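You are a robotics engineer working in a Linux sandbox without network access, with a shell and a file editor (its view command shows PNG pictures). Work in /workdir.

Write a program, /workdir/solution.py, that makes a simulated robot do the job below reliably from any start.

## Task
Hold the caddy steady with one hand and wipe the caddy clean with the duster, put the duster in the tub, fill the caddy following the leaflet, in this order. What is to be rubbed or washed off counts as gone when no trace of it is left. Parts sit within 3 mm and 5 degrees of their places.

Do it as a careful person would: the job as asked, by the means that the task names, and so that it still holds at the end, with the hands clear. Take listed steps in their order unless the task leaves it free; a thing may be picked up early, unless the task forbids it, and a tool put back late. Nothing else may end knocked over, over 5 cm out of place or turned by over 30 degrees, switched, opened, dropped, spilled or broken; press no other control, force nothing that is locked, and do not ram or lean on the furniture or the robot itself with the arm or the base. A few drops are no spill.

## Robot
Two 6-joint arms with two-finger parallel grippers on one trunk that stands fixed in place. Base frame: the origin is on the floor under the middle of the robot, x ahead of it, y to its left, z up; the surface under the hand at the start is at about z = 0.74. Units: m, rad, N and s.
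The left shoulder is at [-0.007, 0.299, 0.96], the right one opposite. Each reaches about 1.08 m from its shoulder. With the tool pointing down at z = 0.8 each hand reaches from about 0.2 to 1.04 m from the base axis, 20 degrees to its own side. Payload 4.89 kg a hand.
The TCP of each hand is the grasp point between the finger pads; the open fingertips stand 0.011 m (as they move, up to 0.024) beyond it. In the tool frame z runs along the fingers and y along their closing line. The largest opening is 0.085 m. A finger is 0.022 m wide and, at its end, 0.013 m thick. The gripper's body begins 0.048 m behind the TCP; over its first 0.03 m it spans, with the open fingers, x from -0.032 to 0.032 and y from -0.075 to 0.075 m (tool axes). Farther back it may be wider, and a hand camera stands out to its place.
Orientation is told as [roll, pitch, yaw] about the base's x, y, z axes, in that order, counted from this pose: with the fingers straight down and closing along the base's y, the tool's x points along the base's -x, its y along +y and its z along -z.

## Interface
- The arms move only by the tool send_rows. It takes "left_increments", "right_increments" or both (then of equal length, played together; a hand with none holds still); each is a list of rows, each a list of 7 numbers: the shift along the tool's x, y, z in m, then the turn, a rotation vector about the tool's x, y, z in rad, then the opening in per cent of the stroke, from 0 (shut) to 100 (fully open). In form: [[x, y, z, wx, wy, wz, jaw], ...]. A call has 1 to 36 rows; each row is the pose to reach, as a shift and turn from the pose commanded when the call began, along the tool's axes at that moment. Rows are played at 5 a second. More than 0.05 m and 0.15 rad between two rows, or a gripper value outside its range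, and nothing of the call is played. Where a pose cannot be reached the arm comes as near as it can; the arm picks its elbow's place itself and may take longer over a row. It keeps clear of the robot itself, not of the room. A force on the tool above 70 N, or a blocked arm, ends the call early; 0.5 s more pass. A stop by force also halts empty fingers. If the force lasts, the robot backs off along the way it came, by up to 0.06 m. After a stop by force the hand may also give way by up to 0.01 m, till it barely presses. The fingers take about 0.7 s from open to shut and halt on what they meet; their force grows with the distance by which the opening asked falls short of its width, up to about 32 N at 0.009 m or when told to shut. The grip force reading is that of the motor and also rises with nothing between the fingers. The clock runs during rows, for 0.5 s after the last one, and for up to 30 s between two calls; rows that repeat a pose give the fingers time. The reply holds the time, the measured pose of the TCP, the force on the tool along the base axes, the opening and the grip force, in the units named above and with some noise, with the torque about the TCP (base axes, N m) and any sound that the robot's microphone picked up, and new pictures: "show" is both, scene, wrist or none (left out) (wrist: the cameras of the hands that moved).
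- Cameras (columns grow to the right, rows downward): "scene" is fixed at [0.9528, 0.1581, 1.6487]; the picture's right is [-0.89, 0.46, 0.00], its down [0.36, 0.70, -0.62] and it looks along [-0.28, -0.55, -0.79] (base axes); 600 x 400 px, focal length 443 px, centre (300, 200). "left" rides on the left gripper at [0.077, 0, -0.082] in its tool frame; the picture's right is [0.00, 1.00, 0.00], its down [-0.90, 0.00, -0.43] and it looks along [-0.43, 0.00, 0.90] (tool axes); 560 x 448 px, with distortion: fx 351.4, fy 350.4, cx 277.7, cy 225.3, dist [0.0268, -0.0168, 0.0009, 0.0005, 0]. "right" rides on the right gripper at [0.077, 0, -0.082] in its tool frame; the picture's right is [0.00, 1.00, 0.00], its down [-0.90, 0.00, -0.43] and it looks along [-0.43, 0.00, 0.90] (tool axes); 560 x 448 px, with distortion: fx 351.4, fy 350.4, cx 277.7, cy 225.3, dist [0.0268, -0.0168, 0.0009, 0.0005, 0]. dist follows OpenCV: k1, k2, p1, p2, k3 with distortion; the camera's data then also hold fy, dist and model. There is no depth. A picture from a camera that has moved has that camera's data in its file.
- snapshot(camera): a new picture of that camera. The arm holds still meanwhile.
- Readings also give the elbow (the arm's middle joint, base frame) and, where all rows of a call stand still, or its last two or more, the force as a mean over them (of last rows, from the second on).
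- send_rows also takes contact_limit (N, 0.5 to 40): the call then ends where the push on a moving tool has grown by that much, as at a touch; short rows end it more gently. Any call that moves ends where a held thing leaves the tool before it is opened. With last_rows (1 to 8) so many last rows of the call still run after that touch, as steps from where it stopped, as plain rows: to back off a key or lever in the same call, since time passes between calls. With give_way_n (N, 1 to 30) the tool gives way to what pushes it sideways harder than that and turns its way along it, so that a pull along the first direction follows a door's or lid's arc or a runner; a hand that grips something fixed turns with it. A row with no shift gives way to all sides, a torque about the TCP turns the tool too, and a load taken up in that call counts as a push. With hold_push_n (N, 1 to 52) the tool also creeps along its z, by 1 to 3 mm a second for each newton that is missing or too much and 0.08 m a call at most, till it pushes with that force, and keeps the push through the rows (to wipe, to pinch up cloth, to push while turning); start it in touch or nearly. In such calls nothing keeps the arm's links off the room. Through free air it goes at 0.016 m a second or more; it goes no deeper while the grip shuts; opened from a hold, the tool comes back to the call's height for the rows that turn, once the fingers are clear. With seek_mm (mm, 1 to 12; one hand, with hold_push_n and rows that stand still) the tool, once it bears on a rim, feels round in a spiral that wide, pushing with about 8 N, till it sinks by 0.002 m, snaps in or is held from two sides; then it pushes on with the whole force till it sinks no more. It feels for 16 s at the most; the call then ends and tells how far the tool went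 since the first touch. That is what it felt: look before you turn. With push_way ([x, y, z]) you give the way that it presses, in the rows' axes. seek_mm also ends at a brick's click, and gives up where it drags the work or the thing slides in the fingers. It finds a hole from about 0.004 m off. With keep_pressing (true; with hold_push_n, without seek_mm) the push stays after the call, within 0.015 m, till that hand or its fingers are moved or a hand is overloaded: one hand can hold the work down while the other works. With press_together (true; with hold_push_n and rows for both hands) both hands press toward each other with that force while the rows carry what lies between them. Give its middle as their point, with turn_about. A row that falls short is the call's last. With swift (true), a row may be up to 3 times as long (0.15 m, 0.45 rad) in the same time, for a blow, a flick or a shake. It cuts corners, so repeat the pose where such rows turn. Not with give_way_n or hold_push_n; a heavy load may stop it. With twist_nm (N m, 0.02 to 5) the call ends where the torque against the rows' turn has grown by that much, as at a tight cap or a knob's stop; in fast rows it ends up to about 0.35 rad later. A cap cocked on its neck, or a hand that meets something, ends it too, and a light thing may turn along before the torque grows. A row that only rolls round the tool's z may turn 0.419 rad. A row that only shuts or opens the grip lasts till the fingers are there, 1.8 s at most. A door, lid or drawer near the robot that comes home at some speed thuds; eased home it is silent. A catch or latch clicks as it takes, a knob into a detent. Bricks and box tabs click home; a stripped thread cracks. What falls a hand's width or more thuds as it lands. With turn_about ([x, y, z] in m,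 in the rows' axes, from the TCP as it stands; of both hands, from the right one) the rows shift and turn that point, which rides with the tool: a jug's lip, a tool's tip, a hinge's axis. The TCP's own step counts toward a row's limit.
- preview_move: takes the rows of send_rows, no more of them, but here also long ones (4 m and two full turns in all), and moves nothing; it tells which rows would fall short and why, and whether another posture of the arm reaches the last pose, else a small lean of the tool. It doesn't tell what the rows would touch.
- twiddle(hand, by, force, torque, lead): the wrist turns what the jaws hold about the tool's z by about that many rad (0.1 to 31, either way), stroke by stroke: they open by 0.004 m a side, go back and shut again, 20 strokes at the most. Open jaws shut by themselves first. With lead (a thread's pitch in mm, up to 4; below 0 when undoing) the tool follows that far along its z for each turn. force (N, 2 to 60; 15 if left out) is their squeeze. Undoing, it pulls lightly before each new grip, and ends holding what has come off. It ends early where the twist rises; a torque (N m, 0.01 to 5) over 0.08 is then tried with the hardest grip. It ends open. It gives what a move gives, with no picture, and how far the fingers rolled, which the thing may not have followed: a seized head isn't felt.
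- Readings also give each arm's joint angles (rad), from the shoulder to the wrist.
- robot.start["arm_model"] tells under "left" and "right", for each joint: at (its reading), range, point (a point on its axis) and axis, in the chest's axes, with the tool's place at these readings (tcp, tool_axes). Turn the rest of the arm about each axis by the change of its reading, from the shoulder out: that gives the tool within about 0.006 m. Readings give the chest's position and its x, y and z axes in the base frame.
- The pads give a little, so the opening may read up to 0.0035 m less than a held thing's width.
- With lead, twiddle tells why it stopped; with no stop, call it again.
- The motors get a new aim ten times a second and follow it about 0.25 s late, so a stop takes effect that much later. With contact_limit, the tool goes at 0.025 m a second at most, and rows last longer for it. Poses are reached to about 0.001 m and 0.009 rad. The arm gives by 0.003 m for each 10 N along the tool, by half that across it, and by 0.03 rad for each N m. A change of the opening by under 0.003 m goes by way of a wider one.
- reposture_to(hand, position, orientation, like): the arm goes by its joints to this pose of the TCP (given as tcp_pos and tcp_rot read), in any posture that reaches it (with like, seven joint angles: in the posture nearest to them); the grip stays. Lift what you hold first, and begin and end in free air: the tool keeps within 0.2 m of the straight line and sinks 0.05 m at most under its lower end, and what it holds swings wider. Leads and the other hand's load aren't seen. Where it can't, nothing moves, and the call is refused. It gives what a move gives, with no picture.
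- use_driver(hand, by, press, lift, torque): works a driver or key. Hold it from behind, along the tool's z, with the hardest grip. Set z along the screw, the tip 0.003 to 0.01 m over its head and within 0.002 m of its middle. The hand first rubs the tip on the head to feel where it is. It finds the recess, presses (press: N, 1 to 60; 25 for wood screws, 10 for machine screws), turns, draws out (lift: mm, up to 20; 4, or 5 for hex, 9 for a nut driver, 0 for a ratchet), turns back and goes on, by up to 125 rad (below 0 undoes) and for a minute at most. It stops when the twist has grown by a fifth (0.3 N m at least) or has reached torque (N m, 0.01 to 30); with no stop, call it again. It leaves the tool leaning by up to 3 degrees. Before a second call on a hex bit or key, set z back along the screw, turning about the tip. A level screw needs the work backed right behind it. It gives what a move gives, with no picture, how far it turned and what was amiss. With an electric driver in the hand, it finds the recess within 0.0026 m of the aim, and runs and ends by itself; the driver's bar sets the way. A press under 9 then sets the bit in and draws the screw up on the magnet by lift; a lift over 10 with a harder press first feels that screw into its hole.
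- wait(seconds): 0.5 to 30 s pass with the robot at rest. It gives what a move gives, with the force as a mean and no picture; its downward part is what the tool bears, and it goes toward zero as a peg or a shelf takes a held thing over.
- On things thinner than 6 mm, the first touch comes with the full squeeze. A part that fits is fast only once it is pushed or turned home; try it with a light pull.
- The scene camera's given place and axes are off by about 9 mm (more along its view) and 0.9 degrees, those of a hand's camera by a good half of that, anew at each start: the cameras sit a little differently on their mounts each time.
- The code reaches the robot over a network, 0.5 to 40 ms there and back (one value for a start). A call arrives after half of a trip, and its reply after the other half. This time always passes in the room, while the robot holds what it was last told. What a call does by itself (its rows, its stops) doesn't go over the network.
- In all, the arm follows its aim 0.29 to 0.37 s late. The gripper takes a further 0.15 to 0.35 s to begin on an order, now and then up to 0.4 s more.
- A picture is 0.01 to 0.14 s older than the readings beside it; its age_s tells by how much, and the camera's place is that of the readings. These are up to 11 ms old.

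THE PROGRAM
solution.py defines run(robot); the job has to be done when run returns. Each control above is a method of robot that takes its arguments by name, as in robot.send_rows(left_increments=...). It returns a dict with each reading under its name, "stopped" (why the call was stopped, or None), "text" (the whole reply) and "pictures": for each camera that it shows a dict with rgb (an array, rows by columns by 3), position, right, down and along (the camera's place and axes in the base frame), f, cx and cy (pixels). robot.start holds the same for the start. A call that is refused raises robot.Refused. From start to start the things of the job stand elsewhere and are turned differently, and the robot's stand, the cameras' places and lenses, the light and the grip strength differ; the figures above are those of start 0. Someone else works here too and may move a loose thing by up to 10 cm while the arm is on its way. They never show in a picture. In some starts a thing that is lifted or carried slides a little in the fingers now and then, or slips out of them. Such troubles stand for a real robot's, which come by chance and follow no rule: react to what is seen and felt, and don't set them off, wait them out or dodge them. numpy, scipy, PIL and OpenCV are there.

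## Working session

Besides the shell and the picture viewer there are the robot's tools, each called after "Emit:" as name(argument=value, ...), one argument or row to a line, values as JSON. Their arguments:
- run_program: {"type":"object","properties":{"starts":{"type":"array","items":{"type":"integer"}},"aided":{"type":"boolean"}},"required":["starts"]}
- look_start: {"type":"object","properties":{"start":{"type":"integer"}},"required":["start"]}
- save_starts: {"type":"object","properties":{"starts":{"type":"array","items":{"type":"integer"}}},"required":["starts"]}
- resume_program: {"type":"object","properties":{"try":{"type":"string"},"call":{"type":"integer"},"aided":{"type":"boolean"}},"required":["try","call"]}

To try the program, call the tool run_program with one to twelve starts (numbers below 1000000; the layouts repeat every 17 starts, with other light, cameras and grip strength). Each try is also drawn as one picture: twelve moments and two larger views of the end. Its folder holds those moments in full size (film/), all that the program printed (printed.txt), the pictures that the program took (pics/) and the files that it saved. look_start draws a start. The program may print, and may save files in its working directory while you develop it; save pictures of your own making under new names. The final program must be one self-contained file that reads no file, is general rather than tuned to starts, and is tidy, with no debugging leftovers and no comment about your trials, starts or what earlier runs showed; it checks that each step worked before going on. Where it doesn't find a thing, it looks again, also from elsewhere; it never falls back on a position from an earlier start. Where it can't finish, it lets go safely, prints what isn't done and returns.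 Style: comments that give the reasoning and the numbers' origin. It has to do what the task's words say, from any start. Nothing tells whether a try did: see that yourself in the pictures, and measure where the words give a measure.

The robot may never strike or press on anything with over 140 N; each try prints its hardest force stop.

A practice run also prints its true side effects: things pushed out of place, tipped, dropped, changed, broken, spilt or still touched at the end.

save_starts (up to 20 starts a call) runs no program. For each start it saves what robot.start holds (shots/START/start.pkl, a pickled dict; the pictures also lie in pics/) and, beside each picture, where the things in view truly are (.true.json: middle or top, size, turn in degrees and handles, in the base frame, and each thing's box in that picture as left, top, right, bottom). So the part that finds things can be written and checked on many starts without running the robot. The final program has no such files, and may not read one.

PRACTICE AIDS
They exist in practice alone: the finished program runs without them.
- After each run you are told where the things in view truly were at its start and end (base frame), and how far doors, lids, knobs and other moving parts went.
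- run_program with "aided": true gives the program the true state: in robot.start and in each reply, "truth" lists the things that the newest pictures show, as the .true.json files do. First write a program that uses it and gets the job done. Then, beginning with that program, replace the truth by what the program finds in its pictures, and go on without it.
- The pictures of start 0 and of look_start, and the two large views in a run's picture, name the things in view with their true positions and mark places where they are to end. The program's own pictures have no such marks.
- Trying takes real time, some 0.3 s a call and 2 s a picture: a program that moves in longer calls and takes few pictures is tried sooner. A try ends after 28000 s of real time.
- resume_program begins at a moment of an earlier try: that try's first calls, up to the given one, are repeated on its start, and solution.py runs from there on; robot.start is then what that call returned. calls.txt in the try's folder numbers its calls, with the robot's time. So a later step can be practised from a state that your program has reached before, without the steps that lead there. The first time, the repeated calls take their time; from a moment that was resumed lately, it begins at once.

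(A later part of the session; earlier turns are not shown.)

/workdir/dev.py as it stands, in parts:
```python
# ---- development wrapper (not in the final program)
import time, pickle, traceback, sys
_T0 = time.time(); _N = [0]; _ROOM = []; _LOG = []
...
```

Emit:
run_program(
  starts=[1,2,3,5,6,16],
  aided=true,
)

```text
start 1: the program ran to its end; ended at 603 s after 282 calls; force stops 0; side effects: none; picture: runs/016_start1/film.png
truly, at the start (base frame, m): caddy middle [0.752, 0.224, 0.781], turned -88.0 degrees; duster middle [0.724, 0.524, 0.747]; duster tub top [0.923, 0.45, 0.744], turned -89.0 degrees; pocket divider middle [0.963, 0.008, 0.783], turned -90.0 degrees; pocket divider middle [0.963, -0.078, 0.783], turned -90.0 degrees; tissue pack middle [0.776, -0.035, 0.778], turned -89.0 degrees; slotted lid middle [0.685, -0.036, 0.76], turned -89.0 degrees; sugar pot middle [0.888, -0.124, 0.797], turned -90.0 degrees; stirrer pot middle [0.886, 0.052, 0.797], turned -90.0 degrees; toothpick pot middle [0.887, -0.036, 0.797], turned -90.0 degrees; tissue tray middle [0.729, -0.036, 0.746], turned -89.0 degrees
truly, at the end (base frame, m): caddy middle [0.752, 0.224, 0.781], turned -88.0 degrees; duster middle [0.724, 0.524, 0.747]; duster tub top [0.923, 0.45, 0.744], turned -89.0 degrees; pocket divider middle [0.72, 0.26, 0.782], turned 1.0 degrees; pocket divider middle [0.721, 0.186, 0.782], turned 1.0 degrees; tissue pack middle [0.783, 0.226, 0.777], turned -88.0 degrees; slotted lid middle [0.782, 0.224, 0.823], turned -88.0 degrees; sugar pot middle [0.718, 0.296, 0.796], turned -88.0 degrees; stirrer pot middle [0.721, 0.223, 0.796], turned -89.0 degrees; toothpick pot middle [0.722, 0.149, 0.796], turned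 -88.0 degrees
Setback: the divider slipped out of the right hand
Setback: the lid slipped out of the left hand

start 2: the program ran to its end; ended at 276 s after 86 calls; force stops 0; side effects: none; picture: runs/016_start2/film.png
truly, at the start (base frame, m): caddy middle [0.741, 0.253, 0.781], turned -103.0 degrees; duster middle [0.724, 0.524, 0.747]; duster tub top [0.922, 0.483, 0.744], turned -94.0 degrees; pocket divider middle [0.953, 0.008, 0.783], turned -90.0 degrees; pocket divider middle [0.953, -0.078, 0.783], turned -90.0 degrees; tissue pack middle [0.777, -0.035, 0.778], turned -90.0 degrees; slotted lid middle [0.686, -0.035, 0.76], turned -90.0 degrees; sugar pot middle [0.877, -0.123, 0.797], turned -90.0 degrees; stirrer pot middle [0.877, 0.053, 0.797], turned -90.0 degrees; toothpick pot middle [0.877, -0.035, 0.797], turned -90.0 degrees; tissue tray middle [0.73, -0.035, 0.746], turned -90.0 degrees
truly, at the end (base frame, m): caddy middle [0.741, 0.253, 0.781], turned -103.0 degrees; duster middle [0.724, 0.524, 0.747]; duster tub top [0.922, 0.483, 0.744], turned -94.0 degrees; pocket divider middle [0.953, 0.008, 0.783], turned -90.0 degrees; pocket divider middle [0.915, -0.084, 0.778], turned -69.0 degrees; tissue pack middle [0.777, -0.035, 0.778], turned -90.0 degrees; slotted lid middle [0.686, -0.035, 0.76], turned -90.0 degrees; sugar pot middle [0.877, -0.123, 0.797], turned -90.0 degrees; stirrer pot middle [0.877, 0.053, 0.797], turned -90.0 degrees; toothpick pot middle [0.877, -0.035, 0.797], turned -90.0 degrees
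Setback: the divider slipped out of the right hand
Setback: no hand can take the divider where it is
Setback: no hand can take the divider where it is
Setback: no hand can take the divider where it is
Setback: no hand can take the divider where it is
Setback: no hand can take the divider where it is
Not done: put in the divider, put in the divider, put in the tissue pack, put in the lid, put in the purple pot, put in the orange pot, put in the green pot

start 3: the program ran to its end; ended at 441 s after 208 calls; force stops 0; side effects: none; picture: runs/016_start3/film.png
truly, at the start (base frame, m): caddy middle [0.748, 0.259, 0.781], turned -92.0 degrees; duster middle [0.724, 0.524, 0.747]; duster tub top [0.91, 0.463, 0.744], turned -89.0 degrees; pocket divider middle [0.962, 0.016, 0.783], turned -92.0 degrees; pocket divider middle [0.958, -0.07, 0.783], turned -92.0 degrees; tissue pack middle [0.777, -0.035, 0.778], turned -90.0 degrees; slotted lid middle [0.686, -0.035, 0.76], turned -90.0 degrees; sugar pot middle [0.881, -0.112, 0.797], turned -92.0 degrees; stirrer pot middle [0.888, 0.064, 0.797], turned -92.0 degrees; toothpick pot middle [0.884, -0.024, 0.797], turned -92.0 degrees; tissue tray middle [0.73, -0.035, 0.746], turned -90.0 degrees; tub middle [0.91, 0.463, 0.767], turned -89.0 degrees; tea towel middle [0.754, 0.812, 0.758]
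truly, at the end (base frame, m): caddy middle [0.748, 0.259, 0.781], turned -92.0 degrees; duster middle [0.724, 0.524, 0.747]; duster tub top [0.91, 0.463, 0.744], turned -89.0 degrees; pocket divider middle [0.716, 0.223, 0.782], turned -2.0 degrees; tissue pack middle [0.779, 0.259, 0.777], turned -91.0 degrees; slotted lid middle [0.779, 0.258, 0.823], turned -91.0 degrees; sugar pot middle [0.719, 0.336, 0.796], turned -94.0 degrees; stirrer pot middle [0.716, 0.26, 0.796], turned -93.0 degrees; toothpick pot middle [0.715, 0.187, 0.796], turned -92.0 degrees

start 5: the program ran to its end; ended at 669 s after 279 calls; force stops 0; side effects: none; picture: runs/016_start5/film.png
truly, at the start (base frame, m): caddy middle [0.726, 0.27, 0.781], turned -102.0 degrees; duster middle [0.724, 0.524, 0.747]; duster tub top [0.906, 0.471, 0.744], turned -90.0 degrees; pocket divider middle [0.953, 0.008, 0.783], turned -90.0 degrees; pocket divider middle [0.953, -0.078, 0.783], turned -90.0 degrees; tissue pack middle [0.777, -0.035, 0.778], turned -90.0 degrees; slotted lid middle [0.686, -0.035, 0.76], turned -90.0 degrees; sugar pot middle [0.877, -0.123, 0.797], turned -90.0 degrees; stirrer pot middle [0.877, 0.053, 0.797], turned -90.0 degrees; toothpick pot middle [0.877, -0.035, 0.797], turned -90.0 degrees
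truly, at the end (base frame, m): caddy middle [0.726, 0.27, 0.781], turned -102.0 degrees; duster middle [0.724, 0.524, 0.747]; duster tub top [0.906, 0.471, 0.744], turned -90.0 degrees; pocket divider middle [0.705, 0.313, 0.782], turned -12.0 degrees; pocket divider middle [0.689, 0.24, 0.782], turned -12.0 degrees; tissue pack middle [0.757, 0.264, 0.777], turned -101.0 degrees; slotted lid middle [0.757, 0.263, 0.823], turned -102.0 degrees; sugar pot middle [0.877, -0.123, 0.797], turned -90.0 degrees; stirrer pot middle [0.877, 0.053, 0.797], turned -90.0 degrees; toothpick pot middle [0.743, -0.041, 0.771], turned 119.0 degrees
Setback: the lid slipped out of the left hand
Setback: the purple pot slipped out of the right hand
solution.py:1704: UserWarning: Gimbal lock detected. Setting third angle to zero since it is not possible to uniquely determine all angles.
  if after: after(self, r, *a, **k)
solution.py:513: UserWarning: Gimbal lock detected. Setting third angle to zero since it is not possible to uniquely determine all angles.
  fit = Fit([view], thing, guess, (0.01, 0.01, 0, 0, 0, 0.1))
solution.py:515: UserWarning: Gimbal lock detected. Setting third angle to zero since it is not possible to uniquely determine all angles.
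  free = Fit([view], thing, guess, (0.01, 0.01, 0.005, 0, 0, 0.1))
Setback: something is in the way of the purple pot
solution.py:965: UserWarning: Gimbal lock detected. Setting third angle to zero since it is not possible to uniquely determine all angles.
  fit = Fit([view], thing, thing.pose, (0.002, 0.002, 0, 0, 0, 0.02), reach=6, any_ground=True)
Setback: something is in the way of the purple pot
Setback: the purple pot is not where it was
Setback: the purple pot is not where it was
Setback: the purple pot is not where it was
Not done: put in the purple pot, put in the orange pot, put in the green pot

start 6: the program ran to its end; ended at 491 s after 229 calls; force stops 0; side effects: none; picture: runs/016_start6/film.png
truly, at the start (base frame, m): caddy middle [0.741, 0.289, 0.781], turned -81.0 degrees; duster middle [0.724, 0.524, 0.747]; duster tub top [0.92, 0.448, 0.744], turned -91.0 degrees; pocket divider middle [0.953, 0.008, 0.783], turned -90.0 degrees; pocket divider middle [0.953, -0.078, 0.783], turned -90.0 degrees; tissue pack middle [0.777, -0.035, 0.778], turned -90.0 degrees; slotted lid middle [0.686, -0.035, 0.76], turned -90.0 degrees; sugar pot middle [0.877, -0.123, 0.797], turned -90.0 degrees; stirrer pot middle [0.877, 0.053, 0.797], turned -90.0 degrees; toothpick pot middle [0.877, -0.035, 0.797], turned -90.0 degrees; tissue tray middle [0.73, -0.035, 0.746], turned -90.0 degrees
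truly, at the end (base frame, m): caddy middle [0.741, 0.287, 0.781], turned -81.0 degrees; duster middle [0.724, 0.524, 0.747]; duster tub top [0.92, 0.448, 0.744], turned -91.0 degrees; pocket divider middle [0.705, 0.319, 0.782], turned 9.0 degrees; tissue pack middle [0.773, 0.293, 0.777], turned -81.0 degrees; slotted lid middle [0.772, 0.292, 0.823], turned -81.0 degrees; sugar pot middle [0.698, 0.355, 0.796], turned -81.0 degrees; stirrer pot middle [0.711, 0.282, 0.796], turned -81.0 degrees; toothpick pot middle [0.722, 0.209, 0.796], turned -82.0 degrees
Setback: the lid slipped out of the left hand

start 16: the program ran to its end; ended at 559 s after 286 calls; force stops 0; side effects: none; picture: runs/016_start16/film.png
truly, at the start (base frame, m): caddy middle [0.687, -0.334, 0.781], turned -144.0 degrees; duster middle [0.883, -0.141, 0.747]; duster tub top [0.978, -0.329, 0.744], turned -134.0 degrees; pocket divider middle [0.691, -0.679, 0.783], turned -134.0 degrees; pocket divider middle [0.631, -0.741, 0.783], turned -134.0 degrees; tissue pack middle [0.527, -0.579, 0.778], turned -132.0 degrees; slotted lid middle [0.46, -0.518, 0.76], turned -132.0 degrees; sugar pot middle [0.545, -0.72, 0.797], turned -134.0 degrees; stirrer pot middle [0.668, -0.594, 0.797], turned -134.0 degrees; toothpick pot middle [0.606, -0.657, 0.797], turned -134.0 degrees
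truly, at the end (base frame, m): caddy middle [0.684, -0.332, 0.781], turned -143.0 degrees; duster middle [0.883, -0.141, 0.747]; duster tub top [0.978, -0.329, 0.744], turned -134.0 degrees; pocket divider middle [0.696, -0.285, 0.782], turned -53.0 degrees; pocket divider middle [0.636, -0.329, 0.782], turned -54.0 degrees; tissue pack middle [0.704, -0.358, 0.777], turned -144.0 degrees; slotted lid middle [0.704, -0.358, 0.823], turned -144.0 degrees; sugar pot middle [0.725, -0.264, 0.796], turned -144.0 degrees; stirrer pot middle [0.665, -0.308, 0.796], turned -144.0 degrees; toothpick pot middle [0.605, -0.352, 0.796], turned -144.0 degrees; tissue tray middle [0.492, -0.548, 0.746], turned -132.0 degrees; pot tray middle [0.626, -0.676, 0.75], turned -134.0 degrees
Setback: the divider slipped out of the right hand
Setback: the divider does not show in its place
Setback: the divider does not go in
Setback: the divider slipped out of the right hand
```

```bash
cd /workdir && sed -i 's/^import time, pickle, traceback, sys/import time, pickle, traceback, sys, warnings; warnings.simplefilter("ignore")/' dev.py; sed -n '/DROP purple/,$p' runs/016_start5/log.txt | cut -c1-210 | grep -v "stayed caddy\|recognise caddy\|confirm\|locate" | head -60
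```

```text
[ 347.5  427s c158] DROP purple pot 6 17
[ 347.5  430s c159]   reply send_rows None ['heard']
Setback: the purple pot slipped out of the right hand
[ 365.1  448s c166]   fit v44 recognise purple pot (768.3 97.6 865.2 | 0.0 0.1 -6.4) d (1.5 3.8 0.0 | -0.0 0.0 0.0) sup 0.00 sh 1.00 col 0.23 w 0.00 sp 0.59
[ 365.1  448s c166]   fit v44 recognise purple pot (768.1 97.7 865.4 | -0.0 0.1 -6.4) d (1.3 3.9 0.2 | -0.0 0.0 0.0) sup 0.00 sh 1.00 col 0.23 w 0.00 sp 4.92
[ 365.1  448s c166]   sight v44 purple pot
[ 367.5  452s c168]   sight v45 purple pot
[ 381.4  475s c175] STUDY 46 purple pot [0.774 0.045 0.77 ] (array([0.768, 0.049, 0.771]), array([ 0.89, -0.46, -0.01]), array([0.64, 0.84, 0.92])) [([0.764, 0.051, 0.771], 90)]
[ 381.4  482s c175]   plan left w51 lean 0>0 tip [-8.  0. 48.] to (787.8 -11.2 769.9 | 29.9 -90.0 0.0) False
[ 381.4  482s c175] take purple pot left 
[ 397.9  494s c177]   fit v49 recognise purple pot (724.1 71.3 771.2 | 180.0 -89.6 -27.3) d (-0.0 0.3 -1.7 | 0.0 0.0 -0.0) sup 0.59 sh 1.00 col 0.81 w 0.59 sp 0.18
[ 397.9  494s c177]   fit v49 recognise purple pot (725.1 70.7 770.2 | -180.0 -89.6 -27.2) d (-1.0 0.4 -0.6 | 0.1 0.0 -0.0) sup 0.72 sh 1.00 col 0.81 w 0.72 sp 0.29
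[ 401.5  497s c179]   feel False err [-0.1 -0.2 -0.3] F [-1.0, 0.0, 0.1]
[ 403.3  499s c180]   grip 0 0.0509 36.7
[ 404.6  501s c181] set_down left 
[ 415.7  512s c185]   reply send_rows stopped in row 2 (left hand): the force on the tool changed by as much as was asked; the commanded pose now li []
[ 417.1  512s c185]   feel True err [-0.4 -0.   1.3] F [-0.1, -1.0, 0.3]
[ 418.3  513s c186]   grip 0.065 0.0658 0.0
[ 433.7  529s c191]   fit v50 recognise purple pot (788.1 -14.9 769.9 | 29.1 -90.0 0.0) d (0.0 -3.4 1.6 | -0.8 0.0 -0.0) sup 0.49 sh 1.00 col 0.87 w 0.49 sp 0.22
[ 433.7  529s c191]   fit v50 recognise purple pot (786.9 -15.4 771.6 | 29.3 -90.0 0.0) d (1.7 -3.2 2.8 | -0.6 0.0 -0.0) sup 0.67 sh 1.00 col 0.52 w 0.62 sp 0.68
[ 433.7  529s c191]   plan left w51 lean 48>42 tip [-5.  0. 82.] to (681.4 203.4 743.5 | 0.0 0.0 -11.6) True
[ 433.7  529s c191] take purple pot left 
[ 446.7  541s c195]   fit v51 recognise purple pot (795.6 -11.7 771.6 | 28.8 -90.0 0.0) d (0.0 -1.0 -9.4 | -0.5 0.0 -0.0) sup 0.33 sh 1.00 col 1.00 w 0.33 sp 0.98
[ 446.7  541s c195]   fit v51 recognise purple pot (788.3 -14.3 770.3 | 29.8 -90.0 0.0) d (-1.3 0.2 -1.7 | 0.5 0.0 0.0) sup 0.73 sh 1.00 col 0.59 w 0.72 sp 1.16
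[ 450.4  544s c197]   feel False err [ 0.3  0.  -0.3] F [0.4, 0.8, -0.3]
[ 452.2  547s c198]   grip 0 0.0505 36.2
[ 453.5  549s c199] insert left 
[ 460.2  559s c202]   truth toothpick pot off [-0. -0. -4.] yaw 47.0 tilt 180
[ 460.2  559s c202]   fit v52 fit purple pot (672.6 205.7 862.7 | 0.2 6.5 -11.6) d (-9.9 -0.5 1.0 | 0.0 6.5 0.0) sup 0.73 sh 0.90 col 0.99 w 0.73 sp 0.28
[ 460.2  564s c202]   hold (-43.6 -0.5 88.0 | 180.0 30.4 180.0) True
[ 467.0  575s c204]   reply send_rows stopped in row 6 (left hand): the force on the tool changed by as much as was asked; the commanded pose now li []
[ 469.1  575s c204]   feel True err [-0.7 -0.2  3.1] F [-0.2, -0.1, 0.1]
Setback: something is in the way of the purple pot
[ 469.1  575s c204] set_down left 
[ 481.5  594s c208]   feel False err [-0.  -0.6  1. ] F [-0.5, -0.1, 1.8]
[ 482.7  595s c209]   grip 0.065 0.0651 0.0
[ 499.7  616s c216]   fit v54 recognise purple pot (788.4 -16.4 770.3 | 29.0 -90.0 0.0) d (0.0 -1.8 0.9 | -0.8 0.0 -0.0) sup 0.56 sh 1.00 col 0.53 w 0.52 sp 0.17
[ 499.7  616s c216]   fit v54 recognise purple pot (788.1 -16.4 771.2 | 29.1 -90.0 0.0) d (0.8 -1.7 1.2 | -0.7 0.0 -0.0) sup 0.62 sh 1.00 col 0.50 w 0.55 sp 0.71
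[ 499.7  616s c216]   fit v54 stayed purple pot (788.3 -16.5 770.3 | 29.0 -90.0 0.0) d (0.0 -1.9 1.0 | -0.7 0.0 -0.0) sup 0.72 sh 1.00 col 0.48 w 0.64 sp 0.14
[ 499.7  617s c216]   plan left w51 lean 48>42 tip [-5.  0. 82.] to (681.5 203.5 743.5 | 0.0 0.0 -11.5) True
[ 499.7  617s c216] take purple pot left 
[ 513.2  633s c220]   fit v55 recognise purple pot (787.3 -16.3 770.3 | 29.6 -90.0 0.0) d (0.0 0.7 0.8 | 0.5 0.0 0.0) sup 0.71 sh 1.00 col 0.51 w 0.64 sp 1.31
[ 513.2  633s c220]   fit v55 recognise purple pot (789.2 -15.2 770.0 | 29.5 -90.0 0.0) d (-0.4 0.7 -1.3 | 0.5 0.0 0.0) sup 0.74 sh 1.00 col 0.56 w 0.71 sp 1.16
[ 516.8  637s c222]   feel False err [0.4 0.8 1.1] F [-0.4, -0.7, 0.1]
[ 518.6  639s c223]   grip 0 0.0501 36.8
[ 519.9  640s c224] insert left 
[ 526.6  652s c227]   truth toothpick pot off [-0. -1. -7.] yaw 45.0 tilt 179
[ 526.6  653s c227]   fit v56 fit purple pot (682.7 202.8 860.7 | 0.0 -1.0 -11.2) d (1.3 -0.4 -1.8 | 0.0 -0.8 0.0) sup 0.64 sh 0.88 col 0.98 w 0.64 sp 0.42
[ 526.6  658s c227]   hold (-43.4 -0.4 90.5 | 180.0 30.2 180.0) True
[ 534.5  669s c229]   reply send_rows stopped in row 6 (left hand): the force on the tool changed by as much as was asked; the commanded pose now li []
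[ 536.6  669s c229]   feel True err [0.1 0.  3.5] F [-1.8, 0.4, 0.3]
Setback: something is in the way of the purple pot
[ 536.6  669s c229] set_down left 
[ 549.0  684s c233]   feel False err [-0.3  0.5  0.9] F [0.6, -0.2, -0.1]
[ 550.4  686s c234]   grip 0.065 0.0652 0.0
[ 567.7  705s c241]   fit v58 recognise purple pot (781.0 -19.8 770.3 | 29.3 -90.0 0.0) d (0.0 0.1 7.2 | -0.2 0.0 -0.0) sup 0.45 sh 1.00 col 0.96 w 0.45 sp 0.19
[ 567.7  705s c241]   fit v58 recognise purple pot (782.7 -18.8 767.8 | 29.3 -90.0 0.0) d (-2.5 0.0 5.3 | -0.3 0.0 -0.0) sup 0.55 sh 1.00 col 1.00 w 0.55 sp 0.71
[ 567.7  705s c241]   fit v58 stayed purple pot (787.6 -16.2 770.3 | 29.3 -90.0 0.0) d (0.0 -0.1 -0.2 | -0.3 0.0 -0.0) sup 0.39 sh 1.00 col 1.00 w 0.39 sp 0.23
[ 567.7  705s c241]   sight v58 purple pot
[ 570.1  709s c243]   sight v59 purple pot
```

```bash
cd /workdir && sed -n '/DROP div/,/take tissue/p' runs/016_start16/log.txt | cut -c1-200 | grep -v "stayed caddy\|recognise caddy\|confirm\|locate\|sight v\|grip " | head -70
```

```text
[ 153.0  203s c67] DROP divider 16 20
Setback: the divider slipped out of the right hand
[ 165.2  218s c74]   fit v24 recognise divider (699.4 -288.5 864.1 | 0.0 -0.1 35.7) d (0.5 -0.8 -0.0 | 0.0 -0.0 0.0) sup 0.15 sh 1.00 col 0.00 w 0.06 sp 1.95
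[ 165.2  218s c74]   fit v24 recognise divider (699.4 -288.5 864.1 | 0.0 -0.1 35.7) d (0.5 -0.8 0.0 | 0.0 -0.0 0.0) sup 0.15 sh 1.00 col 0.00 w 0.06 sp 4.98
[ 170.1  224s c76]   fit v25 <genexpr> divider (698.5 -288.7 741.5 | 0.0 0.0 35.5) d (0.0 0.0 -2.0 | 0.0 0.0 0.0) sup 0.19 sh 0.23 col 0.00 w 0.07 sp 3.20
[ 170.1  224s c76]   fit v25 <genexpr> divider (698.5 -288.7 751.1 | 0.0 0.0 35.5) d (0.0 0.0 -0.4 | 0.0 0.0 0.0) sup 0.22 sh 0.28 col 0.00 w 0.09 sp 3.07
[ 170.1  224s c76]   fit v25 <genexpr> divider (698.5 -288.7 759.0 | 0.0 0.0 35.5) d (0.0 0.0 -0.5 | 0.0 0.0 0.0) sup 0.29 sh 0.35 col 0.00 w 0.12 sp 2.09
   check divider [ 0.   0.  15.5] 0.0 0.29 0.35 0.0 2.09
Setback: the divider does not show in its place
[ 176.7  233s c80]   fit v27 recognise divider (699.0 -288.3 745.0 | 0.0 0.0 22.1) d (6.0 -0.9 0.0 | 0.0 0.0 -5.4) sup 0.55 sh 0.64 col 0.93 w 0.55 sp 0.38
[ 176.7  233s c80]   fit v27 recognise divider (699.2 -288.3 744.3 | 0.0 0.0 22.0) d (6.2 -1.0 -0.7 | 0.0 0.0 -5.5) sup 0.55 sh 0.65 col 0.91 w 0.55 sp 4.52
[ 176.7  233s c80]   fit v27 stayed divider (692.9 -289.6 745.0 | 0.0 0.0 27.0) d (0.1 0.8 0.0 | 0.0 0.0 -0.5) sup 0.24 sh 0.64 col 0.99 w 0.24 sp 0.62
[ 194.7  259s c89] STUDY 29 divider [ 0.706 -0.288  0.77 ] (array([ 0.685, -0.292,  0.84 ]), array([ 0.44, -0.69, -0.58]), array([1., 1., 1.])) [([0.684, -0.292, 0.84], 55), ([0.638, -0.331, 0.782], 0
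[ 194.7  261s c89]   plan right w5 lean 48>7 tip [ 0.  1. 16.] to (698.1 -288.7 819.5 | -180.0 0.0 -144.4) True
[ 194.7  261s c89] take divider right 
[ 205.3  270s c91]   fit v32 recognise divider (668.9 -267.1 862.4 | -125.3 0.2 -147.4) d (-0.3 -0.9 1.3 | 0.0 0.2 0.1) sup 0.87 sh 0.50 col 1.00 w 0.87 sp 1.97
[ 208.9  273s c93]   feel False err [-0.   0.2  1.4] F [0.1, -0.6, 0.2]
[ 211.7  275s c95] insert right 
[ 215.6  281s c97]   truth pocket divider off [-1.  1.  2.] yaw -54.0 tilt 0
[ 215.6  281s c97]   fit v33 fit divider (696.8 -287.2 940.0 | -177.4 0.2 -144.5) d (-0.7 1.7 -1.6 | 2.6 0.0 0.1) sup 1.00 sh 0.55 col 1.00 w 1.00 sp 3.99
[ 215.6  281s c97]   hold (3.7 0.7 7.7 | 9.3 -0.0 -89.9) True
[ 219.5  285s c99]   feel False err [ 0.9 -0.1 -1. ] F [-0.3, 0.1, 0.3]
[ 220.6  288s c101]   truth pocket divider off [-1.  0. -0.] yaw -54.0 tilt 2
[ 220.6  288s c101]   fit v34 fit divider (699.0 -288.6 910.5 | -179.7 0.5 -144.6) d (-0.1 0.1 -1.2 | 0.2 0.0 0.0) sup 1.00 sh 0.55 col 1.00 w 1.00 sp 3.90
[ 220.6  288s c101]   hold (4.0 0.8 6.6 | 9.6 -0.0 -89.8) True
[ 222.2  291s c103]   reply send_rows stopped in row 4 (right hand): the force on the tool changed by as much as was asked; the commanded pose now l []
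[ 223.5  291s c103]   feel True err [-0.5 -0.1  9.5] F [0.5, 0.3, 0.4]
[ 224.6  294s c105]   reply send_rows stopped in row 6 (right hand): the force on the tool changed by as much as was asked; the commanded pose now l []
[ 226.3  294s c105]   feel True err [ 1.1 -0.6  7.5] F [-0.2, -0.2, -0.6]
[ 228.5  297s c108]   reply send_rows stopped in row 3 (right hand): the force on the tool changed by as much as was asked; the commanded pose now l []
[ 229.7  297s c108]   feel True err [-0.5 -0.   9.6] F [0.0, 0.6, 0.5]
[ 231.7  301s c111]   reply send_rows stopped in row 4 (right hand): the force on the tool changed by as much as was asked; the commanded pose now l []
[ 232.9  301s c111]   feel True err [0.4 0.2 9.4] F [0.2, -0.3, 0.4]
[ 236.8  306s c116]   reply send_rows stopped in row 5 (right hand): the force on the tool changed by as much as was asked; the commanded pose now l []
[ 238.3  306s c116]   feel True err [ 0.1 -0.5  8.4] F [1.1, -0.8, -0.2]
[ 240.3  311s c119]   reply send_rows stopped in row 5 (right hand): the force on the tool changed by as much as was asked; the commanded pose now l []
[ 241.7  311s c119]   feel True err [-0.4  0.9  7.5] F [0.7, -0.2, -0.2]
[ 244.0  315s c122]   reply send_rows stopped in row 4 (right hand): the force on the tool changed by as much as was asked; the commanded pose now l []
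[ 245.3  315s c122]   feel True err [-0.9  0.   9.1] F [0.2, 0.2, 0.2]
Setback: the divider does not go in
[ 245.3  315s c122] set_down right 
[ 249.3  321s c124]   reply send_rows stopped in row 10 (right hand): the force on the tool changed by as much as was asked; the commanded pose now  []
Setback: the divider slipped out of the right hand
[ 260.1  331s c129]   fit v36 recognise divider (669.1 -266.5 893.7 | -125.0 0.2 -147.9) d (-0.5 0.5 -0.7 | 0.0 0.3 0.2) sup 0.06 sh 1.00 col 0.57 w 0.06 sp 5.21
[ 260.1  331s c129]   fit v36 recognise divider (682.3 -286.8 894.5 | -125.0 0.2 -145.6) d (-0.7 -14.0 18.7 | 0.0 -1.6 -1.1) sup 0.15 sh 1.00 col 0.15 w 0.08 sp 4.97
[ 260.1  331s c129]   fit v36 stayed divider (669.4 -267.0 893.7 | -125.0 0.2 -147.6) d (-0.4 0.1 -0.2 | 0.0 0.0 0.0) sup 0.17 sh 1.00 col 0.55 w 0.16 sp 1.14
[ 266.5  341s c133]   fit v38 recognise divider (678.4 -270.3 745.0 | 0.0 0.0 49.1) d (-4.4 4.8 0.0 | 0.0 0.0 -5.8) sup 0.52 sh 0.97 col 0.90 w 0.52 sp 0.24
[ 266.5  341s c133]   fit v38 recognise divider (678.1 -270.7 747.7 | 0.0 0.0 49.4) d (-4.9 4.8 2.7 | 0.0 0.0 -5.6) sup 0.56 sh 1.00 col 0.89 w 0.56 sp 3.29
[ 266.5  341s c133]   fit v38 stayed divider (679.8 -268.8 745.0 | 0.0 0.0 55.2) d (-2.4 4.5 -0.0 | 0.0 0.0 0.2) sup 0.31 sh 0.97 col 0.66 w 0.31 sp 0.33
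[ 281.9  367s c140] STUDY 39 divider [ 0.708 -0.292  0.77 ] (array([ 0.681, -0.292,  0.84 ]), array([ 0.45, -0.62, -0.64]), array([1.  , 0.68, 1.  ])) [([0.681, -0.292, 0.84], 50), ([0.637, -0.331, 0.
[ 281.9  369s c140]   plan right w5 lean 48>2 tip [ 0. -0. 16.] to (697.7 -287.5 819.5 | 180.0 0.0 36.0) True
[ 281.9  369s c140] take divider right 
[ 295.1  381s c142]   fit v42 recognise divider (665.8 -270.7 864.6 | 129.8 -0.0 36.4) d (0.3 1.9 2.3 | -0.0 0.2 -0.2) sup 0.87 sh 0.54 col 1.00 w 0.87 sp 2.31
[ 298.7  384s c144]   feel False err [-0.1 -0.9  0. ] F [0.2, 0.3, -0.1]
[ 301.5  387s c146] insert right 
[ 305.0  392s c148]   truth pocket divider off [-2.  2.  2.] yaw -54.0 tilt 0
[ 305.0  392s c148]   fit v43 fit divider (697.7 -285.4 941.3 | 178.6 -0.2 36.0) d (1.0 -1.3 -1.1 | -1.4 -0.0 0.1) sup 1.00 sh 0.58 col 1.00 w 1.00 sp 3.66
[ 305.0  393s c148]   hold (2.2 1.0 6.5 | -3.6 0.0 90.1) True
[ 309.0  398s c150]   feel False err [0.1 1.  0.5] F [0.3, 0.0, 0.3]
[ 310.1  401s c152]   truth pocket divider off [-2.  1.  0.] yaw -54.0 tilt 1
[ 310.1  401s c152]   fit v44 fit divider (697.0 -286.2 910.6 | 178.7 -0.1 35.9) d (-0.3 -0.5 -0.1 | -0.9 -0.0 0.1) sup 1.00 sh 0.58 col 1.00 w 1.00 sp 3.65
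[ 310.1  401s c152]   hold (2.7 0.7 6.4 | -4.5 0.0 90.2) True
[ 312.7  406s c155]   reply send_rows stopped in row 5 (right hand): the force on the tool changed by as much as was asked; the commanded pose now l []
[ 314.1  406s c155]   feel True err [-0.2 -0.3  7.1] F [-0.1, -0.2, 0.7]
[ 315.2  409s c157]   reply send_rows stopped in row 6 (right hand): the force on the tool changed by as much as was asked; the commanded pose now l []
[ 316.9  409s c157]   feel True err [ 0.1 -0.5  7. ] F [0.5, 0.4, 0.6]
[ 318.2  413s c159]   reply send_rows stopped in row 5 (right hand): the force on the tool changed by as much as was asked; the commanded pose now l []
[ 319.8  413s c159]   feel True err [ 0.3 -0.   7.2] F [0.4, 0.5, 1.1]
[ 320.9  416s c161]   reply send_rows stopped in row 5 (right hand): the force on the tool changed by as much as was asked; the commanded pose now l []
[ 322.5  416s c161]   feel True err [-0.4 -0.2  7.1] F [0.7, -0.1, 0.4]
```

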